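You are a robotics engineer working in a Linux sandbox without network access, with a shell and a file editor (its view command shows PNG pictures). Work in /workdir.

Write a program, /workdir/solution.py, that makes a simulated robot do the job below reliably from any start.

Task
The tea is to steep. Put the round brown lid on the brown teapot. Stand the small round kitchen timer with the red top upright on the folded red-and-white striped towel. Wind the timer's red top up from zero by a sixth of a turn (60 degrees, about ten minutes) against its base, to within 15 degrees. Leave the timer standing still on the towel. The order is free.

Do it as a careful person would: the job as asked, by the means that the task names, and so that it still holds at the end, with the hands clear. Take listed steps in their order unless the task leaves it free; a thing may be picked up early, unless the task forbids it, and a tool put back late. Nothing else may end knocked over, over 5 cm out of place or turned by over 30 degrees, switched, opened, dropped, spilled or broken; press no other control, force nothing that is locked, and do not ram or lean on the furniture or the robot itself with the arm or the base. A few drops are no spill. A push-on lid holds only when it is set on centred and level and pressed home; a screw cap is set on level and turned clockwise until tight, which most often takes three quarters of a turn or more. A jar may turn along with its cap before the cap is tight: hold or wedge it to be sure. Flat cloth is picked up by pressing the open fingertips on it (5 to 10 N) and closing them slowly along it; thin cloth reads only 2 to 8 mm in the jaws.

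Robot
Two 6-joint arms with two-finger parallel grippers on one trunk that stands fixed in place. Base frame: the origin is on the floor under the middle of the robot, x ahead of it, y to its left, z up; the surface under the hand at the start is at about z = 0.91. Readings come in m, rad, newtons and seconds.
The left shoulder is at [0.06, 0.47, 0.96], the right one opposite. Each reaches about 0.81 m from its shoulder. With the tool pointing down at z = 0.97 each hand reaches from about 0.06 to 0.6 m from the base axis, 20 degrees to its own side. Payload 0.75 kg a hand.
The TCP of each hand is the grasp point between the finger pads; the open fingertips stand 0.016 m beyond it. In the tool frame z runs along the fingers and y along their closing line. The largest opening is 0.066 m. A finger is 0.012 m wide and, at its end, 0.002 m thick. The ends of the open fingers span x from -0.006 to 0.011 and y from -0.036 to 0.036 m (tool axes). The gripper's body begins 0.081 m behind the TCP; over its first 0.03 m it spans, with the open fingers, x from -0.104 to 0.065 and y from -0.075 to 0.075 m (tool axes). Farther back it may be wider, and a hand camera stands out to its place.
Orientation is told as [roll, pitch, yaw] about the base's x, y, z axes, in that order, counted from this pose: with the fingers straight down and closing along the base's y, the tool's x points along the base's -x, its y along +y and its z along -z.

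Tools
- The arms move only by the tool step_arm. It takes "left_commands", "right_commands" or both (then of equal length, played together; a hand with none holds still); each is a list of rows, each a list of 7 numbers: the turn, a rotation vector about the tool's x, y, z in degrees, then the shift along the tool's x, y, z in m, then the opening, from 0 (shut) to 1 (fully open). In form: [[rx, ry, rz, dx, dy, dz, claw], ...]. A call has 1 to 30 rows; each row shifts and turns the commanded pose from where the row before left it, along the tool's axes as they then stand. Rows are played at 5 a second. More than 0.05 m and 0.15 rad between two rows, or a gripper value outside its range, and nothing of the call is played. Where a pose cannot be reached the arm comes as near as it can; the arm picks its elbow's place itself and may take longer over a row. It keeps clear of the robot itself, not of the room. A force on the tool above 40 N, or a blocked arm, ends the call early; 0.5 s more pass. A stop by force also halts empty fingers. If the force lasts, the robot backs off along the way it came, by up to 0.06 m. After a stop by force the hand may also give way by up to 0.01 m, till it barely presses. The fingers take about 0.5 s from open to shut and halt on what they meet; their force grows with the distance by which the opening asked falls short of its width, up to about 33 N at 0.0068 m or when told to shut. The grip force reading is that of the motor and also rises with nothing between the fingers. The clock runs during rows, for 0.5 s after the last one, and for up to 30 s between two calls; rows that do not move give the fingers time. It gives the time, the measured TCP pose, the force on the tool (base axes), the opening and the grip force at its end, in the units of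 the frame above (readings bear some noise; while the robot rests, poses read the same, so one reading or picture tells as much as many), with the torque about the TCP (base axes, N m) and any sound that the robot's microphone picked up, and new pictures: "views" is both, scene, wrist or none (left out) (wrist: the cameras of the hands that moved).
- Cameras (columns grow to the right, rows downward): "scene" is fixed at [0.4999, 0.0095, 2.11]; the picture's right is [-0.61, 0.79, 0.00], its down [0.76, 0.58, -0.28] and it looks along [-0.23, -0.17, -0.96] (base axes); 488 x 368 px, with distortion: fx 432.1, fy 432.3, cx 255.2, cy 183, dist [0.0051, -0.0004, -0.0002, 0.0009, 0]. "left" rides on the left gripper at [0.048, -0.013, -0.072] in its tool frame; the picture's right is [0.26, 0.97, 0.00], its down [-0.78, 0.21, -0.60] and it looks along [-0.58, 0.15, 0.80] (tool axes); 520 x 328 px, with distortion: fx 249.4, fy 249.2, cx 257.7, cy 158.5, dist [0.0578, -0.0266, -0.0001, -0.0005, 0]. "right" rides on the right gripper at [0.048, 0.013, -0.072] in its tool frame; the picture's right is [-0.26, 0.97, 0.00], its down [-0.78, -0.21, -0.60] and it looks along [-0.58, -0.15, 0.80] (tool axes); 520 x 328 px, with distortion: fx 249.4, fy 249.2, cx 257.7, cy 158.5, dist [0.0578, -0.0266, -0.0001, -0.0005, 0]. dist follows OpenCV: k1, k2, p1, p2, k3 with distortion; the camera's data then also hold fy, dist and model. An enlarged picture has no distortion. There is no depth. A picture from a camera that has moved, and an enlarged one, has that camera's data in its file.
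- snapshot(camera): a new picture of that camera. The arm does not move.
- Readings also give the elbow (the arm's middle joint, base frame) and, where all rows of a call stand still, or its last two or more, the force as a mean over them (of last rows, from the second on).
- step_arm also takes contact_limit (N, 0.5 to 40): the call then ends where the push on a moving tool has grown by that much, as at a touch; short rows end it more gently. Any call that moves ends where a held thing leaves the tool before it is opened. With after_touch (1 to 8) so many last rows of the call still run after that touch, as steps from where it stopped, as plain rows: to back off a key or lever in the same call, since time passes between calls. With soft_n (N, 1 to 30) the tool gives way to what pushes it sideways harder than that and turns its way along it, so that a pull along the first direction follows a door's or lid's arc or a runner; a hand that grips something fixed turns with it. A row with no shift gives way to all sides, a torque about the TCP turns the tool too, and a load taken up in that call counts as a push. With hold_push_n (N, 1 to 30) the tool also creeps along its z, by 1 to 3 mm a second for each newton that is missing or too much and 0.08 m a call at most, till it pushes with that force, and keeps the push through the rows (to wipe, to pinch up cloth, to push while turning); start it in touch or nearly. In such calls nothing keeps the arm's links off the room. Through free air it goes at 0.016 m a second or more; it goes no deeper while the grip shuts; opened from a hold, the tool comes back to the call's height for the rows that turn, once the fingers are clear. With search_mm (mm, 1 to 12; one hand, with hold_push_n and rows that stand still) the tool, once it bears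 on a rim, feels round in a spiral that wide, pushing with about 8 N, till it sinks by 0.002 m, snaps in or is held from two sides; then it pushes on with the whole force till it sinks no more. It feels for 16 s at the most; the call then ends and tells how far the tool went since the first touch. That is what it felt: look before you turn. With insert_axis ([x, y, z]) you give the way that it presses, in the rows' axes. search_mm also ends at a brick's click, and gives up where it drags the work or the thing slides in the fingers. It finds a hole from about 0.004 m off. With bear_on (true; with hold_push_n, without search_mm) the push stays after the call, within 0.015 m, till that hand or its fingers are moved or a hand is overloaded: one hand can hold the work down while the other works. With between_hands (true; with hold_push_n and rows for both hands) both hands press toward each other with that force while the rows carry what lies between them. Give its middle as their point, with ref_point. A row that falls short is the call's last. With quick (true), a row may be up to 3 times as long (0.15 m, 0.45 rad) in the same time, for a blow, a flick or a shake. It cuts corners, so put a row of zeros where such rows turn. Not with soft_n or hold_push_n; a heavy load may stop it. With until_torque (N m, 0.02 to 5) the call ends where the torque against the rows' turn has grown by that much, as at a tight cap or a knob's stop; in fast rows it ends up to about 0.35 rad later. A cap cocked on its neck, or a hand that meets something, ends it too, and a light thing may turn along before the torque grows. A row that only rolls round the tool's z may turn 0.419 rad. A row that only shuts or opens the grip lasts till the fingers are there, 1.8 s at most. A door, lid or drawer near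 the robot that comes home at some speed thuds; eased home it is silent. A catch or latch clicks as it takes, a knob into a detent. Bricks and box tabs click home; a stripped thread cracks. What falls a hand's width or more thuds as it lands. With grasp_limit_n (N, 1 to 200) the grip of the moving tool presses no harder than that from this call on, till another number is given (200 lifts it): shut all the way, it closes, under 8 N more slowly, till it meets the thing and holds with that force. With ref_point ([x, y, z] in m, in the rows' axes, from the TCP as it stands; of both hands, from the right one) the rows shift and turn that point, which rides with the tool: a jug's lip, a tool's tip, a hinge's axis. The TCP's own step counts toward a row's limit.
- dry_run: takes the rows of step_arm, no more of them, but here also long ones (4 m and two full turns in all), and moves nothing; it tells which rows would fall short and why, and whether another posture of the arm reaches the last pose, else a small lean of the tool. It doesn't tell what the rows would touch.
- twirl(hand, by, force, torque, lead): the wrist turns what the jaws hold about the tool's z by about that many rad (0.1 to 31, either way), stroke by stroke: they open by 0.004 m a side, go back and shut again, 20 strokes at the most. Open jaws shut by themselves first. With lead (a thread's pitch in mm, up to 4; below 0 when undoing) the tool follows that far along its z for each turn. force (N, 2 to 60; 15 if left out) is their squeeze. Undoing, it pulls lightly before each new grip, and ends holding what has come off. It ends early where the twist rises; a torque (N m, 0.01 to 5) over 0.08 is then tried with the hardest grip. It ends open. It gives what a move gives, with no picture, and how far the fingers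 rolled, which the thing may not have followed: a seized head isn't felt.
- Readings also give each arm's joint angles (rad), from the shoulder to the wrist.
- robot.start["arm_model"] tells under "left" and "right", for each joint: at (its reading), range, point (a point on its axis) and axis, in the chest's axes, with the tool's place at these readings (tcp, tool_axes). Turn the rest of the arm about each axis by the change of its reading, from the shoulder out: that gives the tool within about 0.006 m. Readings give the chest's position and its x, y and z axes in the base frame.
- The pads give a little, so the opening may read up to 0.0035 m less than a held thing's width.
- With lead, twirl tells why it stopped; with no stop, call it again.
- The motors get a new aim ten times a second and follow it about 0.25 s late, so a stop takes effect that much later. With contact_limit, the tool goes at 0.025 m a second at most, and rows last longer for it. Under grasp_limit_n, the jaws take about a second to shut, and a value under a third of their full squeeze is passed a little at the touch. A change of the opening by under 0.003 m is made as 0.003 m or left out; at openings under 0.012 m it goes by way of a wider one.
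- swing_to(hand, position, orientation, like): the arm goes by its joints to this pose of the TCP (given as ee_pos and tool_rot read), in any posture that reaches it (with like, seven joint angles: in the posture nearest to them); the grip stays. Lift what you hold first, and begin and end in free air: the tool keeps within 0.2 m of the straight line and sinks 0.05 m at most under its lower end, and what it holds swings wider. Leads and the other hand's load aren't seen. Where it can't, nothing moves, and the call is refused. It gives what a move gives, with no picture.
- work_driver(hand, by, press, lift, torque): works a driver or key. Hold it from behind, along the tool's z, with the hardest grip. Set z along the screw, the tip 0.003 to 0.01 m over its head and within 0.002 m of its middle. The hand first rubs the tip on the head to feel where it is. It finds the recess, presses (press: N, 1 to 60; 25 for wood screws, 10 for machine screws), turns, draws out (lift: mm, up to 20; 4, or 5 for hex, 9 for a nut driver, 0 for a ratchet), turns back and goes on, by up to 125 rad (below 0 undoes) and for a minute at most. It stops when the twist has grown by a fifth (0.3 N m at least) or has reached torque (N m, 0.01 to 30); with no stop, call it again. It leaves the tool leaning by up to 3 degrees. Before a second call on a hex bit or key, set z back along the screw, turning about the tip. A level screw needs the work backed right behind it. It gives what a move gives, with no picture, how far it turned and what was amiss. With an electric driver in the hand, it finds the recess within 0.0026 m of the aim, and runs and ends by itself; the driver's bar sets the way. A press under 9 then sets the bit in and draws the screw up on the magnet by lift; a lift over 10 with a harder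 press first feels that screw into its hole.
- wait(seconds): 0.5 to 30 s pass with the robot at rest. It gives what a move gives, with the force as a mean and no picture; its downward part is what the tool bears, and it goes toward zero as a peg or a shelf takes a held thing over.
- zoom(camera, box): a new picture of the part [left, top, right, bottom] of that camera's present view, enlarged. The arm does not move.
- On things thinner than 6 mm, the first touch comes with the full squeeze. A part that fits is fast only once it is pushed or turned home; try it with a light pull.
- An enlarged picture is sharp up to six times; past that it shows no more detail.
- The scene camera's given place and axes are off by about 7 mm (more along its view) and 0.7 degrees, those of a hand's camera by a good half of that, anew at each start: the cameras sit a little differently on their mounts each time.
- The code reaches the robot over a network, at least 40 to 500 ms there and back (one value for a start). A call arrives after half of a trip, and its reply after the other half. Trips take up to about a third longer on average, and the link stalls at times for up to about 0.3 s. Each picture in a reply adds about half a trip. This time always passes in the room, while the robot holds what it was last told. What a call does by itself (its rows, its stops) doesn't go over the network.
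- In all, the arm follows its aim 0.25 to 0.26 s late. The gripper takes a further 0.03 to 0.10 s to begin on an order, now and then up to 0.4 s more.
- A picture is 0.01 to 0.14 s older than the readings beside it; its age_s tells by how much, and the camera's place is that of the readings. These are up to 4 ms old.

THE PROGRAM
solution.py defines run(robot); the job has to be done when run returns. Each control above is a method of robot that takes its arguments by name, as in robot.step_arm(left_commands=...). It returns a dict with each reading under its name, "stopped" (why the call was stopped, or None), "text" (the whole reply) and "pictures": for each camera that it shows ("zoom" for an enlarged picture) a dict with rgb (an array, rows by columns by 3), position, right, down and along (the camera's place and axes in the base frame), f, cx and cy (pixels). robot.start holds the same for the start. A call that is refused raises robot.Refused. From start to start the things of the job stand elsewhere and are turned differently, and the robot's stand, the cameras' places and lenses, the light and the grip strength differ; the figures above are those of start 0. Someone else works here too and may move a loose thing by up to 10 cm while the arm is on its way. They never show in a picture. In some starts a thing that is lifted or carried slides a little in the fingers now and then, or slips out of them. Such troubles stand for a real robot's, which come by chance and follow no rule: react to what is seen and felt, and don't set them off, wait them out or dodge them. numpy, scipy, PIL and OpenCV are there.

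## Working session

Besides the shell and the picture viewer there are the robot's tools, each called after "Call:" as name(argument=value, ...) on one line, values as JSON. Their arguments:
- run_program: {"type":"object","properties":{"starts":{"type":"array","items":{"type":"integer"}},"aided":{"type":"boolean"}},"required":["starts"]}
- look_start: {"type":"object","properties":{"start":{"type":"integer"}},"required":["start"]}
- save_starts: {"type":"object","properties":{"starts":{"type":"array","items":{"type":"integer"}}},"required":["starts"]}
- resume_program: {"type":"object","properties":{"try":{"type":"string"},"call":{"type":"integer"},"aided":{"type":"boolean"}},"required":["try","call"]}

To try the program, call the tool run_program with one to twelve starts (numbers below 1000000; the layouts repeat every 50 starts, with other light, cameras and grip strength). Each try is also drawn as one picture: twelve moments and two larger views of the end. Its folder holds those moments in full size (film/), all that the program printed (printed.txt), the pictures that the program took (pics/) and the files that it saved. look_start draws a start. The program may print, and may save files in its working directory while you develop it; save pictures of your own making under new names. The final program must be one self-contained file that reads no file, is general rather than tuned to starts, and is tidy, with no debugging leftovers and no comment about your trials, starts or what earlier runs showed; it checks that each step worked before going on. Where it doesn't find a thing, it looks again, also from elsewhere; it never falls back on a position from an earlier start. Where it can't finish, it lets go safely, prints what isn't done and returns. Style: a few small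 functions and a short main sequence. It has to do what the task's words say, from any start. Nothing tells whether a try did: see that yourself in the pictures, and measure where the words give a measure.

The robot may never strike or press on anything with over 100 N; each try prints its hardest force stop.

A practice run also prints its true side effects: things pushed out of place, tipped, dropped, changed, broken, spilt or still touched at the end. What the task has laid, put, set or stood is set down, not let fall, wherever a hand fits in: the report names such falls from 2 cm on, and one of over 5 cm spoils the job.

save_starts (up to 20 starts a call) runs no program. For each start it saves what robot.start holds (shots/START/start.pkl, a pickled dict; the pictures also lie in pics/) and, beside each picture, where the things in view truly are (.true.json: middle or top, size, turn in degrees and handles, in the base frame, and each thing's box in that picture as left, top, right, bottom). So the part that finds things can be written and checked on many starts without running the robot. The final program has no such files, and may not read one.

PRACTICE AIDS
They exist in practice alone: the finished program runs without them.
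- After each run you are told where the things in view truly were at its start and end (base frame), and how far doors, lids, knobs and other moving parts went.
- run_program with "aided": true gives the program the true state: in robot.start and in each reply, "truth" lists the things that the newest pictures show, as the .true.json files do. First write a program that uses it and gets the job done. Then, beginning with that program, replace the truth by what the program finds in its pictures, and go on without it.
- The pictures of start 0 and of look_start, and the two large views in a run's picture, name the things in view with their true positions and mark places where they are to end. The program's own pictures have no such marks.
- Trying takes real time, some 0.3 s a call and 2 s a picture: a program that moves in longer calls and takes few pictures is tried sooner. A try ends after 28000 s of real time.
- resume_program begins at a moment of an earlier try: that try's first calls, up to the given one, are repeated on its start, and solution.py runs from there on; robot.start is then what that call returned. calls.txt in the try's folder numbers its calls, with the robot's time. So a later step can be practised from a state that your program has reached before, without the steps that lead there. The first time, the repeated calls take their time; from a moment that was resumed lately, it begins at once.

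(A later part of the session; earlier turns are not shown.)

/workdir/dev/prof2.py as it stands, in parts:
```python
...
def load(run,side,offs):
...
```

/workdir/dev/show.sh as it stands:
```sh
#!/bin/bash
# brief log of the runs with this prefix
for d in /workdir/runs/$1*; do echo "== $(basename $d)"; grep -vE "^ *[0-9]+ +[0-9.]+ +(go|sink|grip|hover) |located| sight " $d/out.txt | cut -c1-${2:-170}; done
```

Call:
run_program(starts=[11,6,17,19,20,23,24,25,26,27,29,30], aided=true)

```text
start 11: the program ran to its end; ended at 188 s after 113 calls; force stops 0; side effects: none; picture: runs/020_start11/film.png
truly, at the start (base frame, m): teapot lid middle [0.422, -0.356, 0.93], turned 66.0 degrees; teapot middle [0.634, -0.131, 0.969], turned 83.0 degrees; kitchen timer middle [0.344, 0.258, 0.927], turned 168.0 degrees; folded tea towel middle [0.329, -0.034, 0.918], turned 145.0 degrees; dial middle [0.344, 0.258, 0.958], turned to 0.0 degrees (shut 0.0, open 355.0); measuring jug middle [0.575, 0.285, 0.982], turned -130.0 degrees
truly, at the end (base frame, m): teapot lid middle [0.634, -0.128, 1.039], turned 66.0 degrees; teapot middle [0.634, -0.131, 0.969], turned 83.0 degrees; kitchen timer middle [0.325, -0.032, 0.944], turned 140.0 degrees; folded tea towel middle [0.329, -0.034, 0.918], turned 145.0 degrees; dial middle [0.325, -0.032, 0.974], turned to 123.3 degrees (shut 0.0, open 355.0); measuring jug middle [0.575, 0.285, 0.982], turned -130.0 degrees
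truly, parts that move: dial turns from 0 (shut) to 355 (open) degrees: 0 at the start, 0 to 128.2 on the way, 123.3 at the end; spray bottle trigger turns from 0 (shut) to 20 (open) degrees: -0 at the start, -0 to -0 on the way, -0 at the end; kettle switch turns from 0 (shut) to 14 (open) degrees: 0 at the start, 0 to 0 on the way, 0 at the end; kettle lid turns from 0 (shut) to 82 (open) degrees: -0 at the start, -0 to -0 on the way, -0 at the end

start 6: the program ran to its end; ended at 151 s after 100 calls; force stops 0; side effects: none; picture: runs/020_start6/film.png
truly, at the start (base frame, m): teapot lid middle [0.455, -0.229, 0.93], turned 80.0 degrees; teapot middle [0.62, -0.094, 0.969], turned 90.0 degrees; kitchen timer middle [0.391, 0.311, 0.927], turned -68.0 degrees; folded tea towel middle [0.376, 0.042, 0.918], turned -164.0 degrees; dial middle [0.391, 0.311, 0.958], turned to 0.0 degrees (shut 0.0, open 355.0); measuring jug middle [0.575, 0.385, 0.982], turned -130.0 degrees
truly, at the end (base frame, m): teapot lid middle [0.619, -0.09, 1.039], turned 67.0 degrees; teapot middle [0.62, -0.094, 0.969], turned 90.0 degrees; kitchen timer middle [0.373, 0.043, 0.944], turned -100.0 degrees; folded tea towel middle [0.376, 0.042, 0.918], turned -164.0 degrees; dial middle [0.373, 0.043, 0.974], turned to 58.6 degrees (shut 0.0, open 355.0); measuring jug middle [0.575, 0.385, 0.982], turned -130.0 degrees
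truly, parts that move: dial turns from 0 (shut) to 355 (open) degrees: 0 at the start, 0 to 65.4 on the way, 58.6 at the end; kettle switch turns from 0 (shut) to 14 (open) degrees: 0 at the start, 0 to 0 on the way, 0 at the end

start 17: the program ran to its end; ended at 174 s after 119 calls; force stops 0; side effects: none; picture: runs/020_start17/film.png
truly, at the start (base frame, m): teapot lid middle [0.478, -0.27, 0.93], turned 163.0 degrees; teapot middle [0.63, -0.233, 0.969], turned -91.0 degrees; kitchen timer middle [0.407, 0.181, 0.927], turned 79.0 degrees; folded tea towel middle [0.43, 0.001, 0.918], turned -153.0 degrees; dial middle [0.407, 0.181, 0.958], turned to 0.0 degrees (shut 0.0, open 355.0); measuring jug middle [0.625, 0.285, 0.982], turned -130.0 degrees
truly, at the end (base frame, m): teapot lid middle [0.629, -0.239, 1.039], turned 159.0 degrees; teapot middle [0.63, -0.233, 0.969], turned -91.0 degrees; kitchen timer middle [0.427, 0.005, 0.944], turned 64.0 degrees; folded tea towel middle [0.43, 0.001, 0.918], turned -153.0 degrees; dial middle [0.427, 0.005, 0.974], turned to 56.6 degrees (shut 0.0, open 355.0)
truly, parts that move: dial turns from 0 (shut) to 355 (open) degrees: 0 at the start, 0 to 67.7 on the way, 56.6 at the end; wide unit top drawer slides from 0 (shut) to 420 (open) mm: 0 at the start, 0 to 0 on the way, 0 at the end; kettle switch turns from 0 (shut) to 14 (open) degrees: 0 at the start, 0 to 0 on the way, 0 at the end

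start 19: the program ran to its end; ended at 138 s after 112 calls; force stops 0; side effects: none; picture: runs/020_start19/film.png
truly, at the start (base frame, m): teapot lid middle [0.43, -0.292, 0.93], turned -60.0 degrees; teapot middle [0.596, -0.14, 0.969], turned -2.0 degrees; kitchen timer middle [0.386, 0.339, 0.927], turned -35.0 degrees; folded tea towel middle [0.356, 0.052, 0.918], turned -73.0 degrees; dial middle [0.386, 0.339, 0.958], turned to 0.0 degrees (shut 0.0, open 355.0); measuring jug middle [0.575, 0.335, 0.982], turned -130.0 degrees; cereal bowl middle [0.69, 0.16, 0.944], turned -90.0 degrees
truly, at the end (base frame, m): teapot lid middle [0.601, -0.14, 1.039], turned -69.0 degrees; teapot middle [0.596, -0.14, 0.969], turned -2.0 degrees; kitchen timer middle [0.352, 0.059, 0.944], turned -69.0 degrees; folded tea towel middle [0.356, 0.052, 0.918], turned -73.0 degrees; dial middle [0.352, 0.059, 0.974], turned to 62.0 degrees (shut 0.0, open 355.0); mug middle [0.4, 0.631, 0.965], turned -90.0 degrees; measuring jug middle [0.575, 0.335, 0.982], turned -130.0 degrees
truly, parts that move: dial turns from 0 (shut) to 355 (open) degrees: 0 at the start, 0 to 65.4 on the way, 62 at the end; kettle switch turns from 0 (shut) to 14 (open) degrees: 0 at the start, 0 to 0 on the way, 0 at the end

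start 20: the program ran to its end; ended at 880 s after 666 calls; force stops 0; side effects: none; picture: runs/020_start20/film.png
truly, at the start (base frame, m): teapot lid middle [0.358, -0.272, 0.93], turned -2.0 degrees; teapot middle [0.643, -0.189, 0.969], turned -96.0 degrees; kitchen timer middle [0.302, 0.285, 0.927], turned 112.0 degrees; folded tea towel middle [0.423, -0.007, 0.918], turned -142.0 degrees; dial middle [0.302, 0.285, 0.958], turned to 0.0 degrees (shut 0.0, open 355.0); measuring jug middle [0.575, 0.285, 0.982], turned -130.0 degrees; cereal bowl middle [0.69, 0.11, 0.944], turned -90.0 degrees
truly, at the end (base frame, m): teapot lid middle [0.642, -0.193, 1.039], turned -18.0 degrees; teapot middle [0.644, -0.191, 0.969], turned -96.0 degrees; kitchen timer middle [0.322, 0.289, 0.927], turned 26.0 degrees; folded tea towel middle [0.419, 0.004, 0.918], turned -141.0 degrees; dial middle [0.322, 0.289, 0.958], turned to 43.7 degrees (shut 0.0, open 355.0); measuring jug middle [0.575, 0.285, 0.982], turned -130.0 degrees
truly, parts that move: dial turns from 0 (shut) to 355 (open) degrees: 0 at the start, 0 to 67.8 on the way, 43.7 at the end; kitchen scale tare button slides from 0 (shut) to 2 (open) mm: -0 at the start, -0 to -0 on the way, -0 at the end; kettle switch turns from 0 (shut) to 14 (open) degrees: 0 at the start, 0 to 0 on the way, 0 at the end; kettle lid turns from 0 (shut) to 82 (open) degrees: -0 at the start, -0 to -0 on the way, -0 at the end
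Not done: the timer does not stand on the towel (something is in the hand's way).

start 23: the program ran to its end; ended at 120 s after 93 calls; force stops 0; side effects: none; picture: runs/020_start23/film.png
truly, at the start (base frame, m): teapot lid middle [0.436, -0.261, 0.93], turned 131.0 degrees; teapot middle [0.62, -0.194, 0.969], turned 90.0 degrees; kitchen timer middle [0.309, 0.301, 0.927], turned 13.0 degrees; folded tea towel middle [0.417, -0.06, 0.918], turned -27.0 degrees; dial middle [0.309, 0.301, 0.958], turned to 0.0 degrees (shut 0.0, open 355.0); measuring jug middle [0.575, 0.285, 0.982], turned -130.0 degrees
truly, at the end (base frame, m): teapot lid middle [0.621, -0.187, 1.039], turned 126.0 degrees; teapot middle [0.62, -0.193, 0.969], turned 90.0 degrees; kitchen timer middle [0.408, -0.052, 0.944], turned -8.0 degrees; folded tea towel middle [0.417, -0.06, 0.918], turned -27.0 degrees; dial middle [0.408, -0.052, 0.974], turned to 60.2 degrees (shut 0.0, open 355.0); measuring jug middle [0.575, 0.285, 0.982], turned -130.0 degrees
truly, parts that move: dial turns from 0 (shut) to 355 (open) degrees: 0 at the start, 0 to 66.1 on the way, 60.2 at the end; kettle switch turns from 0 (shut) to 14 (open) degrees: 0 at the start, 0 to 0 on the way, 0 at the end

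start 24: the program ran to its end; ended at 110 s after 91 calls; force stops 0; side effects: none; picture: runs/020_start24/film.png
truly, at the start (base frame, m): teapot lid middle [0.369, -0.071, 0.93], turned 83.0 degrees; teapot middle [0.6, -0.064, 0.969], turned 173.0 degrees; kitchen timer middle [0.405, 0.32, 0.927], turned -157.0 degrees; folded tea towel middle [0.328, 0.122, 0.918], turned 29.0 degrees; dial middle [0.405, 0.32, 0.958], turned to 0.0 degrees (shut 0.0, open 355.0); measuring jug middle [0.575, 0.335, 0.982], turned -130.0 degrees
truly, at the end (base frame, m): teapot lid middle [0.595, -0.064, 1.039], turned 53.0 degrees; teapot middle [0.6, -0.064, 0.969], turned 173.0 degrees; kitchen timer middle [0.325, 0.12, 0.944], turned 171.0 degrees; folded tea towel middle [0.328, 0.122, 0.918], turned 29.0 degrees; dial middle [0.325, 0.12, 0.974], turned to 66.2 degrees (shut 0.0, open 355.0); mug middle [0.4, 0.631, 0.965], turned -90.0 degrees; measuring jug middle [0.575, 0.335, 0.982], turned -130.0 degrees
truly, parts that move: dial turns from 0 (shut) to 355 (open) degrees: 0 at the start, 0 to 67.5 on the way, 66.2 at the end; spray bottle trigger turns from 0 (shut) to 20 (open) degrees: -0 at the start, -0 to -0 on the way, -0 at the end; kettle switch turns from 0 (shut) to 14 (open) degrees: 0 at the start, 0 to 0 on the way, 0 at the end; kettle lid turns from 0 (shut) to 82 (open) degrees: -0 at the start, -0 to -0 on the way, -0 at the end

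start 25: the program ran to its end; ended at 130 s after 89 calls; force stops 0; side effects: none; picture: runs/020_start25/film.png
truly, at the start (base frame, m): teapot lid middle [0.364, -0.202, 0.93], turned 103.0 degrees; teapot middle [0.62, -0.094, 0.969], turned 90.0 degrees; kitchen timer middle [0.354, 0.308, 0.927], turned -60.0 degrees; folded tea towel middle [0.413, 0.041, 0.918], turned 84.0 degrees; dial middle [0.354, 0.308, 0.958], turned to 0.0 degrees (shut 0.0, open 355.0); measuring jug middle [0.575, 0.385, 0.982], turned -130.0 degrees
truly, at the end (base frame, m): teapot lid middle [0.62, -0.09, 1.039], turned 82.0 degrees; teapot middle [0.62, -0.094, 0.969], turned 90.0 degrees; kitchen timer middle [0.411, 0.042, 0.944], turned -85.0 degrees; folded tea towel middle [0.413, 0.041, 0.918], turned 84.0 degrees; dial middle [0.411, 0.042, 0.974], turned to 61.7 degrees (shut 0.0, open 355.0); measuring jug middle [0.575, 0.385, 0.982], turned -130.0 degrees
truly, parts that move: dial turns from 0 (shut) to 355 (open) degrees: 0 at the start, 0 to 64.7 on the way, 61.7 at the end; kettle switch turns from 0 (shut) to 14 (open) degrees: 0 at the start, 0 to 0 on the way, 0 at the end

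start 26: the program ran to its end; ended at 126 s after 91 calls; force stops 0; side effects: none; picture: runs/020_start26/film.png
truly, at the start (base frame, m): teapot lid middle [0.423, -0.228, 0.93], turned -160.0 degrees; teapot middle [0.62, -0.144, 0.969], turned 90.0 degrees; kitchen timer middle [0.291, 0.304, 0.927], turned -26.0 degrees; folded tea towel middle [0.353, 0.062, 0.918], turned 29.0 degrees; dial middle [0.291, 0.304, 0.958], turned to 0.0 degrees (shut 0.0, open 355.0); measuring jug middle [0.575, 0.335, 0.982], turned -130.0 degrees
truly, at the end (base frame, m): teapot lid middle [0.622, -0.142, 1.039], turned -171.0 degrees; teapot middle [0.62, -0.144, 0.969], turned 90.0 degrees; kitchen timer middle [0.348, 0.06, 0.944], turned -49.0 degrees; folded tea towel middle [0.353, 0.062, 0.918], turned 29.0 degrees; dial middle [0.348, 0.06, 0.974], turned to 60.3 degrees (shut 0.0, open 355.0); mug middle [0.4, 0.631, 0.965], turned -90.0 degrees; measuring jug middle [0.575, 0.335, 0.982], turned -130.0 degrees
truly, parts that move: dial turns from 0 (shut) to 355 (open) degrees: 0 at the start, 0 to 65.7 on the way, 60.3 at the end; kettle switch turns from 0 (shut) to 14 (open) degrees: 0 at the start, 0 to 0 on the way, 0 at the end; wide unit top drawer slides from 0 (shut) to 420 (open) mm: 0 at the start, 0 to 0 on the way, 0 at the end

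start 27: the program ran to its end; ended at 152 s after 101 calls; force stops 0; side effects: none; picture: runs/020_start27/film.png
truly, at the start (base frame, m): teapot lid middle [0.421, -0.125, 0.93], turned 153.0 degrees; teapot middle [0.627, -0.133, 0.969], turned 90.0 degrees; kitchen timer middle [0.329, 0.256, 0.927], turned -9.0 degrees; folded tea towel middle [0.403, 0.054, 0.918], turned 114.0 degrees; dial middle [0.329, 0.256, 0.958], turned to 0.0 degrees (shut 0.0, open 355.0); measuring jug middle [0.575, 0.335, 0.982], turned -130.0 degrees; cereal bowl middle [0.69, 0.16, 0.944], turned -90.0 degrees
truly, at the end (base frame, m): teapot lid middle [0.628, -0.13, 1.039], turned 128.0 degrees; teapot middle [0.627, -0.133, 0.969], turned 90.0 degrees; kitchen timer middle [0.401, 0.058, 0.944], turned -18.0 degrees; folded tea towel middle [0.403, 0.054, 0.918], turned 114.0 degrees; dial middle [0.401, 0.058, 0.974], turned to 65.0 degrees (shut 0.0, open 355.0); measuring jug middle [0.575, 0.335, 0.982], turned -130.0 degrees
truly, parts that move: dial turns from 0 (shut) to 355 (open) degrees: 0 at the start, 0 to 71.4 on the way, 65 at the end; kettle switch turns from 0 (shut) to 14 (open) degrees: 0 at the start, 0 to 0 on the way, 0 at the end; wide unit top drawer slides from 0 (shut) to 420 (open) mm: 0 at the start, 0 to 0 on the way, 0 at the end

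start 29: the program ran to its end; ended at 216 s after 150 calls; force stops 0; side effects: none; picture: runs/020_start29/film.png
truly, at the start (base frame, m): teapot lid middle [0.42, -0.178, 0.93], turned 48.0 degrees; teapot middle [0.62, -0.144, 0.969], turned 90.0 degrees; kitchen timer middle [0.285, 0.209, 0.927], turned -63.0 degrees; folded tea towel middle [0.397, 0.001, 0.918], turned 177.0 degrees; dial middle [0.285, 0.209, 0.958], turned to 0.0 degrees (shut 0.0, open 355.0); measuring jug middle [0.575, 0.335, 0.982], turned -130.0 degrees
truly, at the end (base frame, m): teapot lid middle [0.619, -0.142, 1.039], turned 20.0 degrees; teapot middle [0.62, -0.144, 0.969], turned 90.0 degrees; kitchen timer middle [0.395, 0.005, 0.944], turned -71.0 degrees; folded tea towel middle [0.397, 0.001, 0.918], turned 177.0 degrees; dial middle [0.395, 0.005, 0.974], turned to 60.1 degrees (shut 0.0, open 355.0); mug middle [0.4, 0.631, 0.965], turned -90.0 degrees; measuring jug middle [0.575, 0.335, 0.982], turned -130.0 degrees
truly, parts that move: dial turns from 0 (shut) to 355 (open) degrees: 0 at the start, 0 to 66.1 on the way, 60.1 at the end; wide unit top drawer slides from 0 (shut) to 420 (open) mm: 0 at the start, 0 to 0 on the way, 0 at the end

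start 30: the program ran to its end; ended at 121 s after 96 calls; force stops 0; side effects: none; picture: runs/020_start30/film.png
truly, at the start (base frame, m): teapot lid middle [0.442, -0.191, 0.93], turned 59.0 degrees; teapot middle [0.614, -0.191, 0.969], turned -82.0 degrees; kitchen timer middle [0.432, 0.343, 0.927], turned 10.0 degrees; folded tea towel middle [0.403, -0.001, 0.918], turned -85.0 degrees; dial middle [0.432, 0.343, 0.958], turned to 0.0 degrees (shut 0.0, open 355.0); measuring jug middle [0.625, 0.335, 0.982], turned -130.0 degrees
truly, at the end (base frame, m): teapot lid middle [0.617, -0.195, 1.039], turned 51.0 degrees; teapot middle [0.614, -0.191, 0.969], turned -82.0 degrees; kitchen timer middle [0.397, 0.005, 0.944], turned -25.0 degrees; folded tea towel middle [0.403, -0.001, 0.918], turned -85.0 degrees; dial middle [0.397, 0.005, 0.974], turned to 63.1 degrees (shut 0.0, open 355.0); measuring jug middle [0.625, 0.335, 0.982], turned -130.0 degrees
truly, parts that move: dial turns from 0 (shut) to 355 (open) degrees: 0 at the start, 0 to 67.5 on the way, 63.1 at the end; wide unit top drawer slides from 0 (shut) to 420 (open) mm: 0 at the start, 0 to 0 on the way, 0 at the end; kettle switch turns from 0 (shut) to 14 (open) degrees: 0 at the start, 0 to 0 on the way, 0 at the end
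```

```bash
cd /workdir; dev/show.sh 020_start11 200 | head -40; dev/show.sh 020_start20 200 | head -40;  grep -H FAILED runs/020*/out.txt | grep -v "start20/" | cut -c1-170; grep -h SAT runs/020*/out.txt | awk '{print $4,$5}' | sort | tr '\n' ';'
```

```text
== 020_start11
 20  32.3 has_moved False 0.0 teapot:[0.634, -0.131, 0.969] yaw83.0 tilt0 
 23  40.4 held lid share 0.35 0.375 change [-0.1 -0.  -0. ] [-0.8 -1.2 -0.1] foot [27.1  0.4 31.3]
 24  40.4 has_moved False 0.0 teapot:[0.634, -0.131, 0.969] yaw83.0 tilt0 lid-mouth [-5.  -1.6 39. ] tilt 4
 28  44.9 ALIGN believed [-0.2 -1.2 13. ] lid-mouth [-3.6 -1.3 11. ] tilt 1 lean 0.8156
 29  46.9 SAT lid 1.6 at [ 0.6287 -0.1176  1.0187]
 30  46.9 has_moved False 0.0 teapot:[0.634, -0.131, 0.969] yaw83.0 tilt0 lid-mouth [-0.9 -0.6  0. ] tilt 0
 35  55.5 covered True 1.0 1.0724 lid-mouth [-0.9 -0.6  0. ] tilt 0
 51  82.2 TEXT left hand out of reach, approached as far as the arm can: row 1 (row 1: the arm can't take that pose from this posture; short by 0.0 m and 0.052 rad)
 51  82.2 FAILED out of reach
 72 116.4 scale [None, None] share 0.85 kitchen timer:[0.347, 0.256, 0.927] yaw164.0 tilt0 dial:127.5
 75 122.2 scale [None, None] share 0.8375 kitchen timer:[0.347, 0.256, 0.927] yaw164.0 tilt0 dial:126.9
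 78 126.9 scale [None, None] share 0.9125 kitchen timer:[0.347, 0.256, 0.927] yaw164.0 tilt0 dial:126.4
 82 138.1 scale [np.float64(74.2), np.float64(65.2)] share 0.925 kitchen timer:[0.347, 0.256, 0.927] yaw164.0 tilt0 dial:125.3
 85 142.4 on_towel False kitchen timer:[0.347, 0.256, 0.927] yaw164.0 tilt0 dial:124.9 folded tea towel:[0.329, -0.034, 0.918] yaw145.0 tilt0
 87 148.3 towel [ 0.327 -0.023  0.927] folded tea towel:[0.329, -0.034, 0.918] yaw145.0 tilt0
100 166.8 has_moved False 0.0 folded tea towel:[0.329, -0.034, 0.918] yaw145.0 tilt0 
103 173.4 held timer share 0.85 0.85 change [0.2 0.4 0. ] [-0.5 -0.4  0.5] foot [22.1 -0.1 49.6]
104 173.4 has_moved False 0.27 folded tea towel:[0.329, -0.034, 0.918] yaw145.0 tilt0 
107 177.9 SAT timer 4.3 at [ 0.327 -0.023  0.927]
108 177.9 has_moved False 0.18 folded tea towel:[0.329, -0.034, 0.918] yaw145.0 tilt0 
113 187.4 on_towel True kitchen timer:[0.325, -0.032, 0.944] yaw140.0 tilt0 dial:123.4 folded tea towel:[0.329, -0.034, 0.918] yaw145.0 tilt0
113 187.4 END kitchen timer:[0.325, -0.032, 0.944] yaw140.0 tilt0 dial:123.4 folded tea towel:[0.329, -0.034, 0.918] yaw145.0 tilt0 lid-mouth [-0.9 -0.6  0. ] tilt 0
== 020_start20
 20  26.8 has_moved False 0.0 teapot:[0.643, -0.189, 0.969] yaw-96.0 tilt0 
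 23  33.7 held lid share 0.4875 0.5625 change [ 0.1  0.2 -0. ] [-0.1 -1.4  0.4] foot [24.1 -0.  32.9]
 24  33.7 has_moved False 0.18 teapot:[0.643, -0.189, 0.969] yaw-96.0 tilt0 lid-mouth [-2.7 -4.3 40. ] tilt 3
 27  35.9 ALIGN believed [-0.   1.2 12.7] lid-mouth [-1.5  0.7 13. ] tilt 1 lean 0.7272
 28  37.2 SAT lid -0.1 at [ 0.6311 -0.1719  1.0194]
 29  37.2 has_moved False 0.09 teapot:[0.643, -0.189, 0.969] yaw-96.0 tilt0 lid-mouth [ 0.3 -0.2  0. ] tilt 0
 34  43.8 covered True 1.0 1.0775 lid-mouth [-0.6  2.5  0. ] tilt 0
 53  67.8 scale [None, None] share 0.8625 kitchen timer:[0.302, 0.285, 0.927] yaw114.0 tilt0 dial:67.2
 56  72.8 scale [None, None] share 0.8125 kitchen timer:[0.302, 0.285, 0.927] yaw114.0 tilt0 dial:66.7
 59  76.7 scale [None, None] share 0.9125 kitchen timer:[0.302, 0.285, 0.927] yaw114.0 tilt0 dial:66.3
 63  86.9 scale [np.float64(25.3), np.float64(64.5)] share 0.9 kitchen timer:[0.302, 0.285, 0.927] yaw114.0 tilt0 dial:65.3
 66  90.3 on_towel False kitchen timer:[0.302, 0.285, 0.927] yaw114.0 tilt0 dial:64.9 folded tea towel:[0.423, -0.007, 0.918] yaw-142.0 tilt0
 68  95.1 towel [0.426 0.004 0.927] folded tea towel:[0.423, -0.007, 0.918] yaw-142.0 tilt0
 81 109.6 has_moved False 0.0 folded tea towel:[0.423, -0.007, 0.918] yaw-142.0 tilt0 
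 84 115.1 held timer share 0.65 0.8125 change [-0.3 -0.4  0.4] [-2.3  0.2  2.8] foot [19.4 -0.1 52.6]
 85 115.1 has_moved False 0.54 folded tea towel:[0.423, -0.007, 0.918] yaw-142.0 tilt0 
 92 121.8 FAILED something is in the hand's way
 95 126.9 held timer share 0.825 0.85 change [-0.2 -0.2  0. ] [-0.1 -0.  -0.5] foot [19.3 -0.1 52.1]
100 131.6 SAT timer -0.7 at [0.2934 0.2985 0.9271]
106 138.7 on_towel False kitchen timer:[0.304, 0.285, 0.927] yaw106.0 tilt0 dial:58.9 folded tea towel:[0.422, -0.005, 0.918] yaw-142.0 tilt0
108 143.4 towel [0.426 0.007 0.927] folded tea towel:[0.422, -0.005, 0.918] yaw-142.0 tilt0
121 158.1 has_moved False 0.0 folded tea towel:[0.422, -0.005, 0.918] yaw-142.0 tilt0 
124 163.7 held timer share 0.2875 0.8125 change [ 0.4 -0.1 -0.4] [-0.9  1.1  4.2] foot [21.5  0.3 54.2]
125 163.7 has_moved False 0.36 folded tea towel:[0.422, -0.005, 0.918] yaw-142.0 tilt0 
130 168.9 FAILED something is in the hand's way
133 173.9 held timer share 0.8375 0.85 change [-0.1 -0.  -0. ] [-0.2 -0.  -0.3] foot [21.3  0.3 53.8]
137 177.7 SAT timer -1.2 at [0.2956 0.2981 0.9269]
143 185.1 on_towel False kitchen timer:[0.305, 0.284, 0.927] yaw103.0 tilt0 dial:57.0 folded tea towel:[0.422, -0.005, 0.918] yaw-142.0 tilt0
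145 189.8 towel [0.423 0.007 0.927] folded tea towel:[0.422, -0.005, 0.918] yaw-142.0 tilt0
158 204.1 has_moved False 0.0 folded tea towel:[0.422, -0.005, 0.918] yaw-142.0 tilt0 
161 209.6 held timer share 0.225 0.7625 change [ 0.5  0.2 -1. ] [-1.3  0.7  5. ] foot [21.   0.1 54.9]
162 209.6 has_moved False 0.27 folded tea towel:[0.422, -0.005, 0.918] yaw-141.0 tilt0 
166 213.8 FAILED something is in the hand's way
169 218.9 held timer share 0.8375 0.8375 change [-0.2 -0.1 -0. ] [-0.1 -0.  -0.4] foot [20.9  0.1 54.5]
173 222.8 SAT timer -0.6 at [0.2962 0.2977 0.9271]
179 230.3 on_towel False kitchen timer:[0.307, 0.285, 0.927] yaw82.0 tilt0 dial:39.7 folded tea towel:[0.422, -0.004, 0.918] yaw-142.0 tilt0
187 239.1 scale [None, None] share 0.85 kitchen timer:[0.307, 0.285, 0.927] yaw82.0 tilt0 dial:38.9
190 244.1 scale [None, None] share 0.8125 kitchen timer:[0.307, 0.285, 0.927] yaw82.0 tilt0 dial:38.4
193 248.1 scale [np.float64(-6.1), None] share 0.925 kitchen timer:[0.307, 0.285, 0.927] yaw82.0 tilt0 dial:38.0
runs/020_start11/out.txt: 51  82.2 FAILED out of reach
runs/020_start17/out.txt: 83 125.7 FAILED stopped in row 3 (left hand): the held thing left the tool; the commanded pose is now the measured one
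runs/020_start19/out.txt: 21  27.1 FAILED stopped in row 6 (right hand): the held thing left the tool; the commanded pose is now the measured one
runs/020_start27/out.txt:  7  12.4 FAILED the lid is not where it was
runs/020_start29/out.txt: 21  32.1 FAILED stopped in row 6 (right hand): the held thing left the tool; the commanded pose is now the measured one
runs/020_start29/out.txt: 32  49.8 FAILED the teapot is not where it was
runs/020_start29/out.txt: 57  85.4 FAILED stopped in row 10 (right hand): the held thing left the tool; the commanded pose is now the measured one
runs/020_start30/out.txt:  7  10.2 FAILED the lid is not where it was
runs/020_start6/out.txt:  7  12.5 FAILED the lid is not where it was
lid -0.1;lid -0.1;lid -0.5;lid -0.6;lid -0.7;lid -0.7;lid -0.8;lid 0.2;lid 0.2;lid 0.5;lid 1.6;lid 1.7;timer -0.3;timer -0.3;timer -0.5;timer -0.6;timer -0.7;timer -0.8;timer -0.8;timer -0.9;timer -1.2;timer -1.2;timer 0.2;timer 0.4;timer 0.8;timer 1.1;timer 1.7;timer 2.1;timer 2.1;timer 2.2;timer 2.6;timer 2.7;timer 3.9;timer 4.3;
```

```bash
cd /workdir && sed -n '/^ 44 /,/^ 56 /p' runs/020_start11/out.txt | cut -c1-235; echo; sed -n '/^ 67 /,/^ 96 /p' runs/020_start20/out.txt | cut -c1-235; sed -n '/^120 /,/^131 /p' runs/020_start20/out.txt | cut -c1-235
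```

```text
 44  70.9   sink l [0.346 0.262 0.987 0.200 0.000 0.589] miss [-0.1 -0.6 0.5] [0.1 0.2 0.1] lag [5 1 4 -7 -7 8] q [0.69 -0.09 1.92 -0.10 1.15 0.70] F [1 -1 7] gap 0.066
 45  72.2   sink l [0.346 0.263 0.975 0.200 0.000 0.589] miss [0.2 0.2 -0.0] [-0.2 0.2 0.3] lag [4 -2 8 -5 -12 9] q [0.70 -0.07 1.95 -0.10 1.11 0.71] F [2 -2 7] gap 0.066
 46  73.4   sink l [0.346 0.265 0.964 0.200 0.000 0.589] miss [-1.0 1.5 -0.7] [-0.0 0.1 -0.2] lag [1 0 3 -6 -10 7] q [0.69 -0.07 1.98 -0.10 1.07 0.72] F [1 -2 6] gap 0.066
 47  74.5   sink l [0.346 0.264 0.963 0.200 0.000 0.589] miss [-0.3 1.0 -1.3] [-0.1 -0.3 -0.3] lag [4 1 -0 -1 -8 -0] q [0.70 -0.07 1.98 -0.11 1.06 0.73] F [-0 1 7] gap 0.066
 48  76.2   grip l [0.346 0.264 0.963 0.200 0.000 0.589] miss [0.8 -1.0 0.1] [0.1 -0.4 0.1] lag [2 1 -0 -2 -4 5] q [0.70 -0.07 1.98 -0.11 1.06 0.73] F [1 -2 10] gap 0.0605
 49  77.2   go l [0.346 0.263 0.957 0.208 0.000 0.589] miss [0.2 0.5 5.8] [0.1 -0.2 0.1] lag [1 9 10 0 -15 5] q [0.70 -0.07 1.99 -0.12 1.05 0.73] F [2 -3 22] gap 0.0605
 50  80.1   go l [0.345 0.261 0.957 0.208 0.000 -0.589] miss [1.4 1.0 6.4] [-1.2 -1.4 -0.4] lag [2 22 -6 -1 16 -6] q [0.56 -0.08 2.00 0.18 1.02 -0.71] F [-6 3 9] gap 0.0605
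 51  82.2 TEXT left hand out of reach, approached as far as the arm can: row 1 (row 1: the arm can't take that pose from this posture; short by 0.0 m and 0.052 rad)
 51  82.2 FAILED out of reach
 52  84.5   go l [0.342 0.269 1.149 0.208 0.000 -0.589] miss [-7.1 0.8 -7.2] [-0.7 -0.7 -0.1] lag [-1 42 -89 6 53 7] q [0.55 -0.16 1.48 0.16 1.63 -0.64] F [-10 7 -11] gap 0.066
 54  86.3 located timer [0.3417 0.246  0.91  ]
 55  89.6   go l [0.274 0.300 1.125 0.100 0.000 0.000] miss [-0.8 -1.1 1.4] [0.2 -0.2 0.0] lag [2 7 -18 0 -7 -5] q [0.67 -0.33 1.68 0.04 1.68 0.01] F [-7 7 -8] gap 0.066
 56  90.7 sight l timer [1.] raw [0.347  0.2611 0.9094] -> [0.3457 0.2608 0.9096] [-0.4 -0.1] offs [-0.  -0.1  0.5 -1.7 -0.2 -0.4] kitchen timer:[0.345, 0.256, 0.927] yaw166.0 tilt0 dial:64.1

 67  94.3   go l [0.339 0.110 1.157 0.195 0.000 0.000] miss [-1.7 -0.6 -1.1] [0.1 0.3 -0.0] lag [3 3 -29 2 7 1] q [0.91 0.30 0.90 0.08 1.70 0.02] F [-13 18 -17] gap 0.0659
 68  95.1 towel [0.426 0.004 0.927] folded tea towel:[0.423, -0.007, 0.918] yaw-142.0 tilt0
 69  97.6   go l [0.238 0.331 1.125 0.100 0.000 0.000] miss [0.3 -0.4 -0.5] [0.2 0.2 -0.0] lag [-2 -25 3 -1 5 -2] q [0.66 -0.46 1.84 0.09 1.61 0.02] F [8 -7 7] gap 0.0659
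 70  98.4 sight l timer [1.] raw [0.2926 0.2976 0.9269] -> [0.2923 0.299  0.9269] [-0.3  0.5] offs [ 0.  -0.9 -1.9 -4.8  6.  -0.9] kitchen timer:[0.302, 0.285, 0.927] yaw114.0 tilt0 dial:64.1
 71 100.0   go l [0.233 0.350 1.063 0.500 0.300 0.000] miss [0.4 0.0 0.0] [0.1 0.1 -0.3] lag [-2 -18 5 1 -7 -5] q [0.60 -0.82 2.33 0.09 1.08 -0.28] F [6 -5 8] gap 0.0659
 72 100.8 sight l timer [1.] raw [0.2931 0.2984 0.927 ] -> [0.2934 0.2985 0.9271] [-0.   0.2] offs [ 0.  -0.8 -2.  -4.9  6.  -1.1] kitchen timer:[0.302, 0.285, 0.927] yaw114.0 tilt0 dial:63.9
 73 102.1   go l [0.293 0.299 1.070 0.400 0.000 -0.000] miss [-0.8 -1.5 -2.7] [0.2 0.1 0.2] lag [0 5 -28 1 13 4] q [0.64 -0.47 2.10 0.09 1.06 0.02] F [-6 6 -9] gap 0.0659
 74 103.1   go l [0.263 0.321 1.023 0.400 0.000 -0.000] miss [0.7 0.1 0.1] [0.0 -0.2 -0.3] lag [-3 -20 2 2 -2 -6] q [0.63 -0.60 2.33 0.09 0.95 0.02] F [7 -8 6] gap 0.0659
 75 103.8 sight l timer [1.] raw [0.2946 0.2963 0.9271] -> [0.2945 0.2966 0.927 ] [-0.1  0.3] offs [ 0.  -0.9 -2.  -4.9  6.  -1.2] kitchen timer:[0.302, 0.285, 0.927] yaw114.0 tilt0 dial:63.6
 76 105.0   go l [0.295 0.297 1.022 0.400 0.000 -0.000] miss [0.3 -0.6 -0.2] [0.0 -0.3 0.1] lag [1 5 -21 4 0 2] q [0.64 -0.45 2.24 0.08 0.90 0.02] F [-8 7 -5] gap 0.0659
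 77 106.2   sink l [0.294 0.297 1.002 0.400 0.000 -0.000] miss [-0.5 -0.2 -1.2] [0.3 0.2 -0.1] lag [1 3 -1 -6 -3 5] q [0.63 -0.44 2.29 0.09 0.84 0.01] F [-1 -2 8] gap 0.0659
 78 107.2   sink l [0.295 0.296 0.992 0.400 0.000 -0.000] miss [0.6 -0.3 0.4] [-0.1 0.4 0.0] lag [1 -2 6 1 -11 -3] q [0.64 -0.42 2.31 0.08 0.80 0.02] F [1 0 9] gap 0.0659
 79 108.2   sink l [0.294 0.296 0.982 0.400 0.000 -0.000] miss [-0.3 -0.4 -0.0] [-0.2 -0.0 -0.1] lag [-4 0 3 -0 -8 -4] q [0.64 -0.42 2.35 0.08 0.76 0.03] F [1 1 8] gap 0.0659
 80 109.6   grip l [0.294 0.296 0.982 0.400 0.000 -0.000] miss [0.8 0.6 -0.3] [-0.2 -0.2 -0.2] lag [-2 -2 3 -0 -4 -4] q [0.64 -0.42 2.35 0.08 0.75 0.03] F [-3 1 6] gap 0.061
 81 109.6 has_moved False 0.0 folded tea towel:[0.423, -0.007, 0.918] yaw-142.0 tilt0 
 82 110.8   go l [0.295 0.297 1.009 0.403 0.000 -0.000] miss [-1.5 0.0 -1.9] [0.2 0.5 -0.5] lag [-0 -24 -22 -3 2 2] q [0.63 -0.44 2.28 0.09 0.86 0.02] F [1 -2 -12] gap 0.061
 83 114.3   go l [0.425 0.006 1.009 0.453 0.000 0.000] miss [-1.9 -2.3 -2.3] [0.1 0.3 -0.0] lag [0 -1 -31 2 10 0] q [0.91 0.54 1.09 0.09 1.01 0.02] F [-14 21 -8] gap 0.0606
 84 115.1 held timer share 0.65 0.8125 change [-0.3 -0.4  0.4] [-2.3  0.2  2.8] foot [19.4 -0.1 52.6]
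 84 115.1   hover l [0.425 0.006 1.009 0.453 0.000 0.000] miss [2.3 -2.3 24.0] [0.1 0.3 -0.0] lag [0 -6 -23 2 7 0] q [0.91 0.55 1.08 0.09 1.01 0.02] F [-15 20 -7] gap 0.0606
 85 115.1 has_moved False 0.54 folded tea towel:[0.423, -0.007, 0.918] yaw-142.0 tilt0 
 86 116.4   sink l [0.423 0.005 1.006 0.430 0.000 0.000] miss [2.3 -1.7 -0.5] [0.2 -0.9 -0.1] lag [-5 -7 5 -7 14 -1] q [0.91 0.55 1.08 0.09 1.02 0.02] F [4 -8 7] gap 0.0606
 87 117.2   sink l [0.423 0.006 1.006 0.430 0.000 0.000] miss [1.1 -1.7 -1.0] [0.2 -0.6 0.0] lag [-7 -7 5 -10 18 -2] q [0.91 0.55 1.08 0.09 1.02 0.02] F [9 -15 11] gap 0.0606
 88 118.0   sink l [0.422 0.006 1.007 0.430 0.000 0.000] miss [0.7 -1.7 0.0] [0.2 -0.6 0.1] lag [-9 -5 5 -12 21 -1] q [0.91 0.55 1.08 0.09 1.02 0.02] F [4 -10 7] gap 0.0606
 89 118.8   sink l [0.422 0.007 1.007 0.430 0.000 0.000] miss [-0.0 -1.2 -0.3] [0.1 -0.4 0.1] lag [-11 -5 5 -13 21 4] q [0.91 0.55 1.08 0.09 1.03 0.02] F [8 -14 10] gap 0.0606
 90 119.8   sink l [0.424 0.007 1.005 0.414 0.000 0.000] miss [1.1 0.2 9.4] [-0.2 -1.6 -0.3] lag [-12 11 3 -7 -0 -7] q [0.91 0.55 1.08 0.08 1.02 0.03] F [-3 2 10] gap 0.0606
 91 120.8   sink l [0.424 0.008 1.005 0.414 0.000 0.000] miss [0.4 0.7 9.2] [0.2 -1.3 0.1] lag [-10 25 7 -2 17 3] q [0.90 0.55 1.07 0.09 1.03 0.02] F [-5 1 12] gap 0.0606
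 92 121.8   sink l [0.424 0.008 1.005 0.414 0.000 0.000] miss [0.1 0.1 8.8] [0.1 -1.1 -0.1] lag [5 38 10 -9 14 -7] q [0.90 0.55 1.07 0.09 1.03 0.02] F [1 0 21] gap 0.0606
 92 121.8 FAILED something is in the hand's way
 93 122.5   go l [0.425 0.006 1.011 0.394 0.000 0.000] miss [-2.0 -1.5 -3.7] [-0.1 0.9 0.2] lag [1 -9 -21 -0 -3 -4] q [0.91 0.60 0.97 0.08 1.14 0.02] F [-17 22 -9] gap 0.0606
 94 126.1   go l [0.289 0.302 1.011 0.444 0.000 0.000] miss [-2.0 -1.3 -3.0] [0.1 0.8 0.1] lag [-8 -25 -1 2 -1 -4] q [0.64 -0.49 2.32 0.09 0.83 0.02] F [10 -9 2] gap 0.0606
 95 126.9 held timer share 0.825 0.85 change [-0.2 -0.2  0. ] [-0.1 -0.  -0.5] foot [19.3 -0.1 52.1]
 95 126.9   hover l [0.289 0.302 1.011 0.444 0.000 0.000] miss [-3.8 -1.1 24.8] [0.1 0.9 0.0] lag [-8 -23 -4 4 -1 -7] q [0.64 -0.50 2.32 0.08 0.83 0.02] F [10 -9 2] gap 0.0606
 96 128.0   sink l [0.289 0.303 1.003 0.424 0.000 0.000] miss [-1.8 0.7 -3.2] [0.1 -0.1 0.1] lag [1 -1 -1 -2 -8 3] q [0.63 -0.48 2.33 0.09 0.82 0.01] F [0 2 3] gap 0.0606
120 158.1   grip l [0.298 0.296 0.982 0.400 0.000 -0.000] miss [0.4 0.1 -0.3] [0.0 -0.4 0.3] lag [-0 5 0 2 -2 6] q [0.63 -0.41 2.34 0.09 0.75 0.01] F [2 -3 12] gap 0.0608
121 158.1 has_moved False 0.0 folded tea towel:[0.422, -0.005, 0.918] yaw-142.0 tilt0 
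122 159.3   go l [0.298 0.296 1.010 0.407 0.000 -0.000] miss [-1.1 -0.4 -1.4] [0.2 0.3 -0.1] lag [-4 -24 -21 -1 3 4] q [0.63 -0.44 2.27 0.09 0.85 0.02] F [0 -2 -12] gap 0.0608
123 162.9   go l [0.425 0.009 1.010 0.457 0.000 0.000] miss [-1.7 -1.2 -0.8] [0.1 0.3 -0.3] lag [2 -2 -25 1 4 -3] q [0.90 0.53 1.10 0.09 1.00 0.03] F [-15 20 -7] gap 0.0605
124 163.7 held timer share 0.2875 0.8125 change [ 0.4 -0.1 -0.4] [-0.9  1.1  4.2] foot [21.5  0.3 54.2]
124 163.7   hover l [0.425 0.009 1.010 0.457 0.000 0.000] miss [1.2 -0.8 23.7] [0.2 0.3 -0.2] lag [2 -4 -22 -1 3 0] q [0.90 0.53 1.10 0.09 1.00 0.02] F [-16 20 -7] gap 0.0605
125 163.7 has_moved False 0.36 folded tea towel:[0.422, -0.005, 0.918] yaw-142.0 tilt0 
126 164.9   sink l [0.423 0.008 1.008 0.446 0.000 0.000] miss [1.2 -1.9 -0.9] [0.2 -0.3 -0.2] lag [3 -6 3 -7 11 -2] q [0.90 0.53 1.10 0.09 1.00 0.02] F [15 -19 14] gap 0.0605
127 165.8   sink l [0.422 0.009 1.008 0.446 0.000 0.000] miss [0.0 -1.1 -1.0] [0.0 -0.2 0.0] lag [-6 -3 -2 -6 16 -4] q [0.90 0.53 1.10 0.09 1.00 0.02] F [-1 -0 4] gap 0.0605
128 166.9   sink l [0.424 0.009 1.007 0.429 0.000 0.000] miss [1.9 -0.0 8.9] [0.4 -1.5 -0.1] lag [-3 12 -4 -5 3 -3] q [0.90 0.53 1.10 0.09 0.99 0.02] F [-2 1 10] gap 0.0605
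129 167.9   sink l [0.424 0.009 1.007 0.429 0.000 0.000] miss [1.6 -0.2 8.8] [0.0 -1.3 -0.7] lag [3 25 -2 -7 20 -8] q [0.90 0.53 1.10 0.09 1.00 0.03] F [-2 4 12] gap 0.0605
130 168.9   sink l [0.424 0.009 1.007 0.429 0.000 0.000] miss [1.2 -0.3 9.0] [0.0 -1.1 -0.8] lag [3 37 3 -8 19 -15] q [0.90 0.53 1.10 0.09 1.00 0.03] F [-5 7 14] gap 0.0605
130 168.9 FAILED something is in the hand's way
131 169.7   go l [0.425 0.007 1.013 0.410 0.000 0.000] miss [-1.1 -0.1 -3.8] [-0.2 0.8 0.2] lag [3 -12 -16 0 -4 -2] q [0.90 0.58 0.99 0.08 1.11 0.02] F [-16 22 -9] gap 0.0605
```

View /workdir/runs/020_start20/film.png

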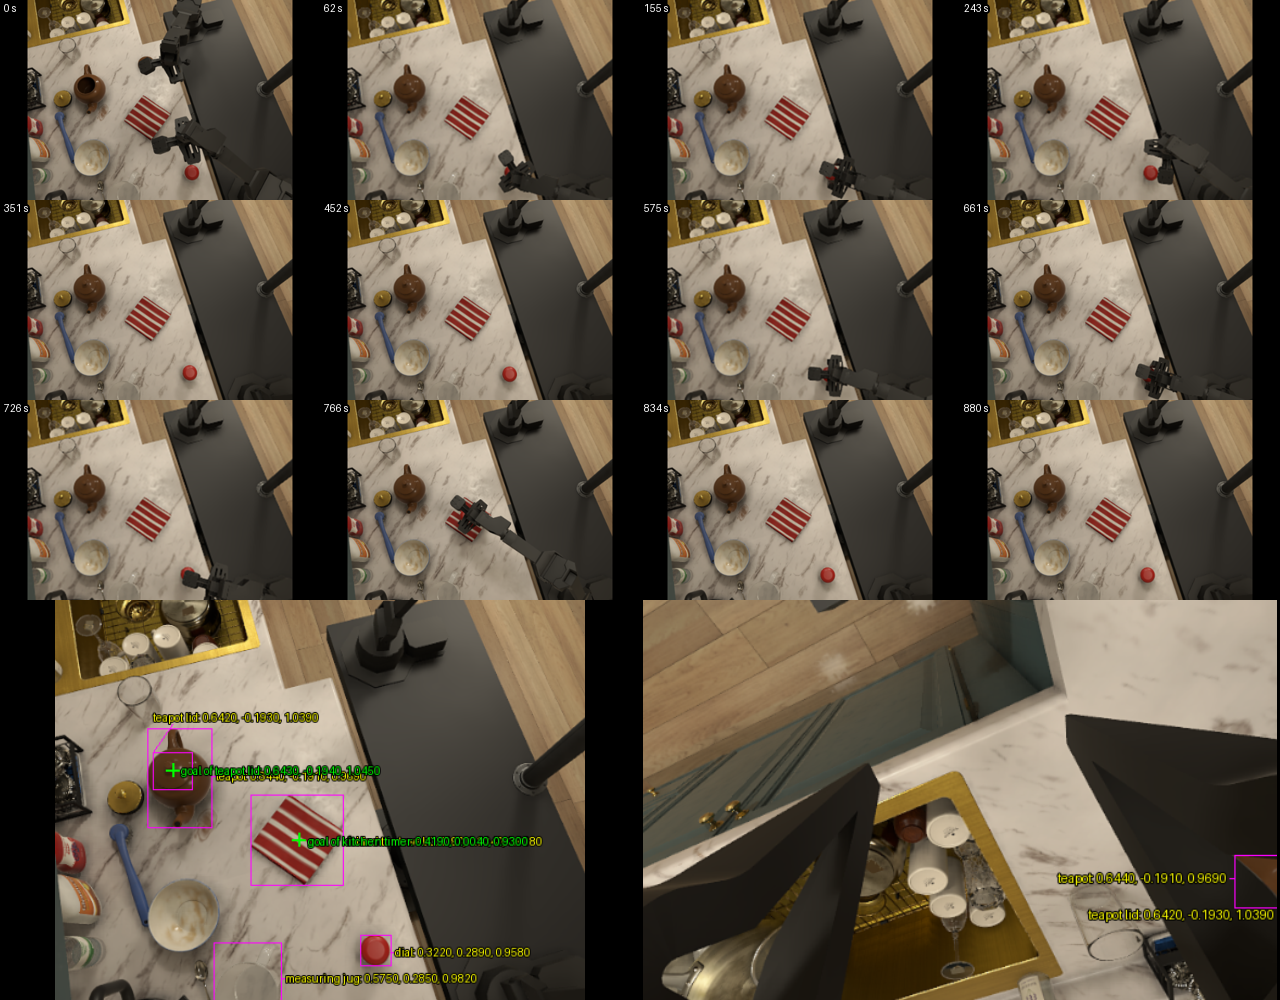

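```bash
cd /workdir && grep -rh "out of reach\|short by" runs/*/out.txt runs/*/printed.txt | cut -c1-330 | sed 's/^ *[0-9]* *[0-9.]* //' | sort | uniq -c | sort -rn | head -30; python3 - <<'E'
import pickle
log,ex=pickle.load(open('runs/020_start11/log.pkl','rb'))
for i in (50,51):
    print({k:v for k,v in log[i][2].items() if k not in('truth','pictures') and not k.startswith('right')})
print(log[50][1],log[51][1])
E
```

```text
      1 TEXT right hand out of reach, approached as far as the arm can: row 3 (row 3: the arm can't take that pose from this posture; short by 0.012 m and 0.0 rad)
      1 TEXT left hand out of reach, approached as far as the arm can: row 1 (row 1: the arm can't take that pose from this posture; short by 0.0 m and 0.052 rad)
      1 FAILED out of reach
{'stopped': None, 'time': 80.1, 'left_ee_pos': [0.3454, 0.2549, 0.9664], 'left_tool_rot': [-0.006, -0.253, -1.194], 'left_wrist_force': [-6.0, 2.9, 9.1], 'left_ft_torque': [-0.01, -0.3, 0.05], 'left_finger_gap': 0.0605, 'left_finger_force': 33.0, 'left_joint angles': [0.56, -0.08, 0.0, 2.005, 0.18, 1.023, -0.714], 'left_elbow': [0.0899, 0.4509, 1.264], "left joints allow a turn about the tool's z of": [2.269, -3.665], 'chest position': [-0.0001, -0.0, 0.96], 'chest axes': [[1.0, 0.0, 0.0], [0.0, 1.0, 0.0002], [0.0, -0.0002, 1.0]]}
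{'stopped': None, 'time': 82.2, 'left_ee_pos': [0.3454, 0.2547, 0.9667], 'left_tool_rot': [-0.007, -0.255, -1.194], 'left_wrist_force': [-2.3, 0.0, -2.3], 'left_mean force': [-0.26, -0.1, -0.45], 'left_ft_torque': [0.03, -0.24, 0.02], 'left_finger_gap': 0.066, 'left_finger_force': 0.0, 'left_joint angles': [0.559, -0.08, 0.0, 2.005, 0.183, 1.023, -0.717], 'left_elbow': [0.0899, 0.4509, 1.264], 'left hand out of reach, approached as far as the arm can': "row 1 (row 1: the arm can't take that pose from this posture; short by 0.0 m and 0.052 rad)", "left joints allow a turn about the tool's z of": [2.269, -3.665], 'chest position': [-0.0001, 0.0001, 0.96], 'chest axes': [[1.0, 0.0, 0.0], [0.0, 1.0, 0.0], [0.0, 0.0, 1.0]]}
{'left_commands': [[1.4110397617999084, -0.006984703174485053, 6.642112074437874, -7.22656176743719e-06, -0.00019696088684401092, -0.00013870884012179285, 0.0], [1.4106397810734859, -0.009967456991352298, 6.643734648327166, -3.638471596856263e-05, -0.00020846996507767335, -0.00014234943176927306, 0.0], [1.4094293917003269, -0.012744659290467118, 6.645311691109675, -6.528064529587319e-05, -0.00021527007168165024, -0.00014352547535856353, 0.0], [1.4074486328728468, -0.015079183026015425, 6.646785596687421, -9.293544654759289e-05, -0.00021748396866499986, -0.00014211720315571164, 0.0], [1.407450499216674, -0.016629890883724827, 6.6481155444958455, -0.00011894143533769386, -0.00021446256623353088, -0.00013830366484357537, 0.0], [1.3991089525108134, -0.017352115288484928, 6.649177540689399, -0.00014062672047598923, -0.00021105055437381504, -0.00013102603305858995, 0.0], [1.3984759487405454, -0.017371520682700353, 6.65003475560001, -0.0001601817161900887, -0.00020173551785107602, -0.0001219557310881969, 0.0], [1.3953385243190823, -0.0162046523703689, 6.6505882458496455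, -0.00017577799783238812, -0.00019178599955071984, -0.00011010189642279844, 0.0], [1.392625388582857, -0.0141355273816695, 6.650845084986518, -0.0001880018337245548, -0.00018105806599555407, -9.594824678871294e-05, 0.0], [1.3905898418092064, -0.011353670862516391, 6.650811931524153, -0.00019737060400346063, -0.00017033194431814724, -7.975619154843017e-05, 0.0]]} {'left_commands': [[-1.281932666491279e-16, 9.922737731061094e-16, -5.866023715676458e-16, 0.0, 5.551115123125783e-17, 0.0, 1.0], [-1.281932666491279e-16, 9.922737731061094e-16, -5.866023715676458e-16, 2.7755575615628914e-17, -5.551115123125783e-17, 0.0, 1.0], [-1.281932666491279e-16, 9.922737731061094e-16, -5.866023715676458e-16, 0.0, 5.551115123125783e-17, 0.0, 1.0]]}
```

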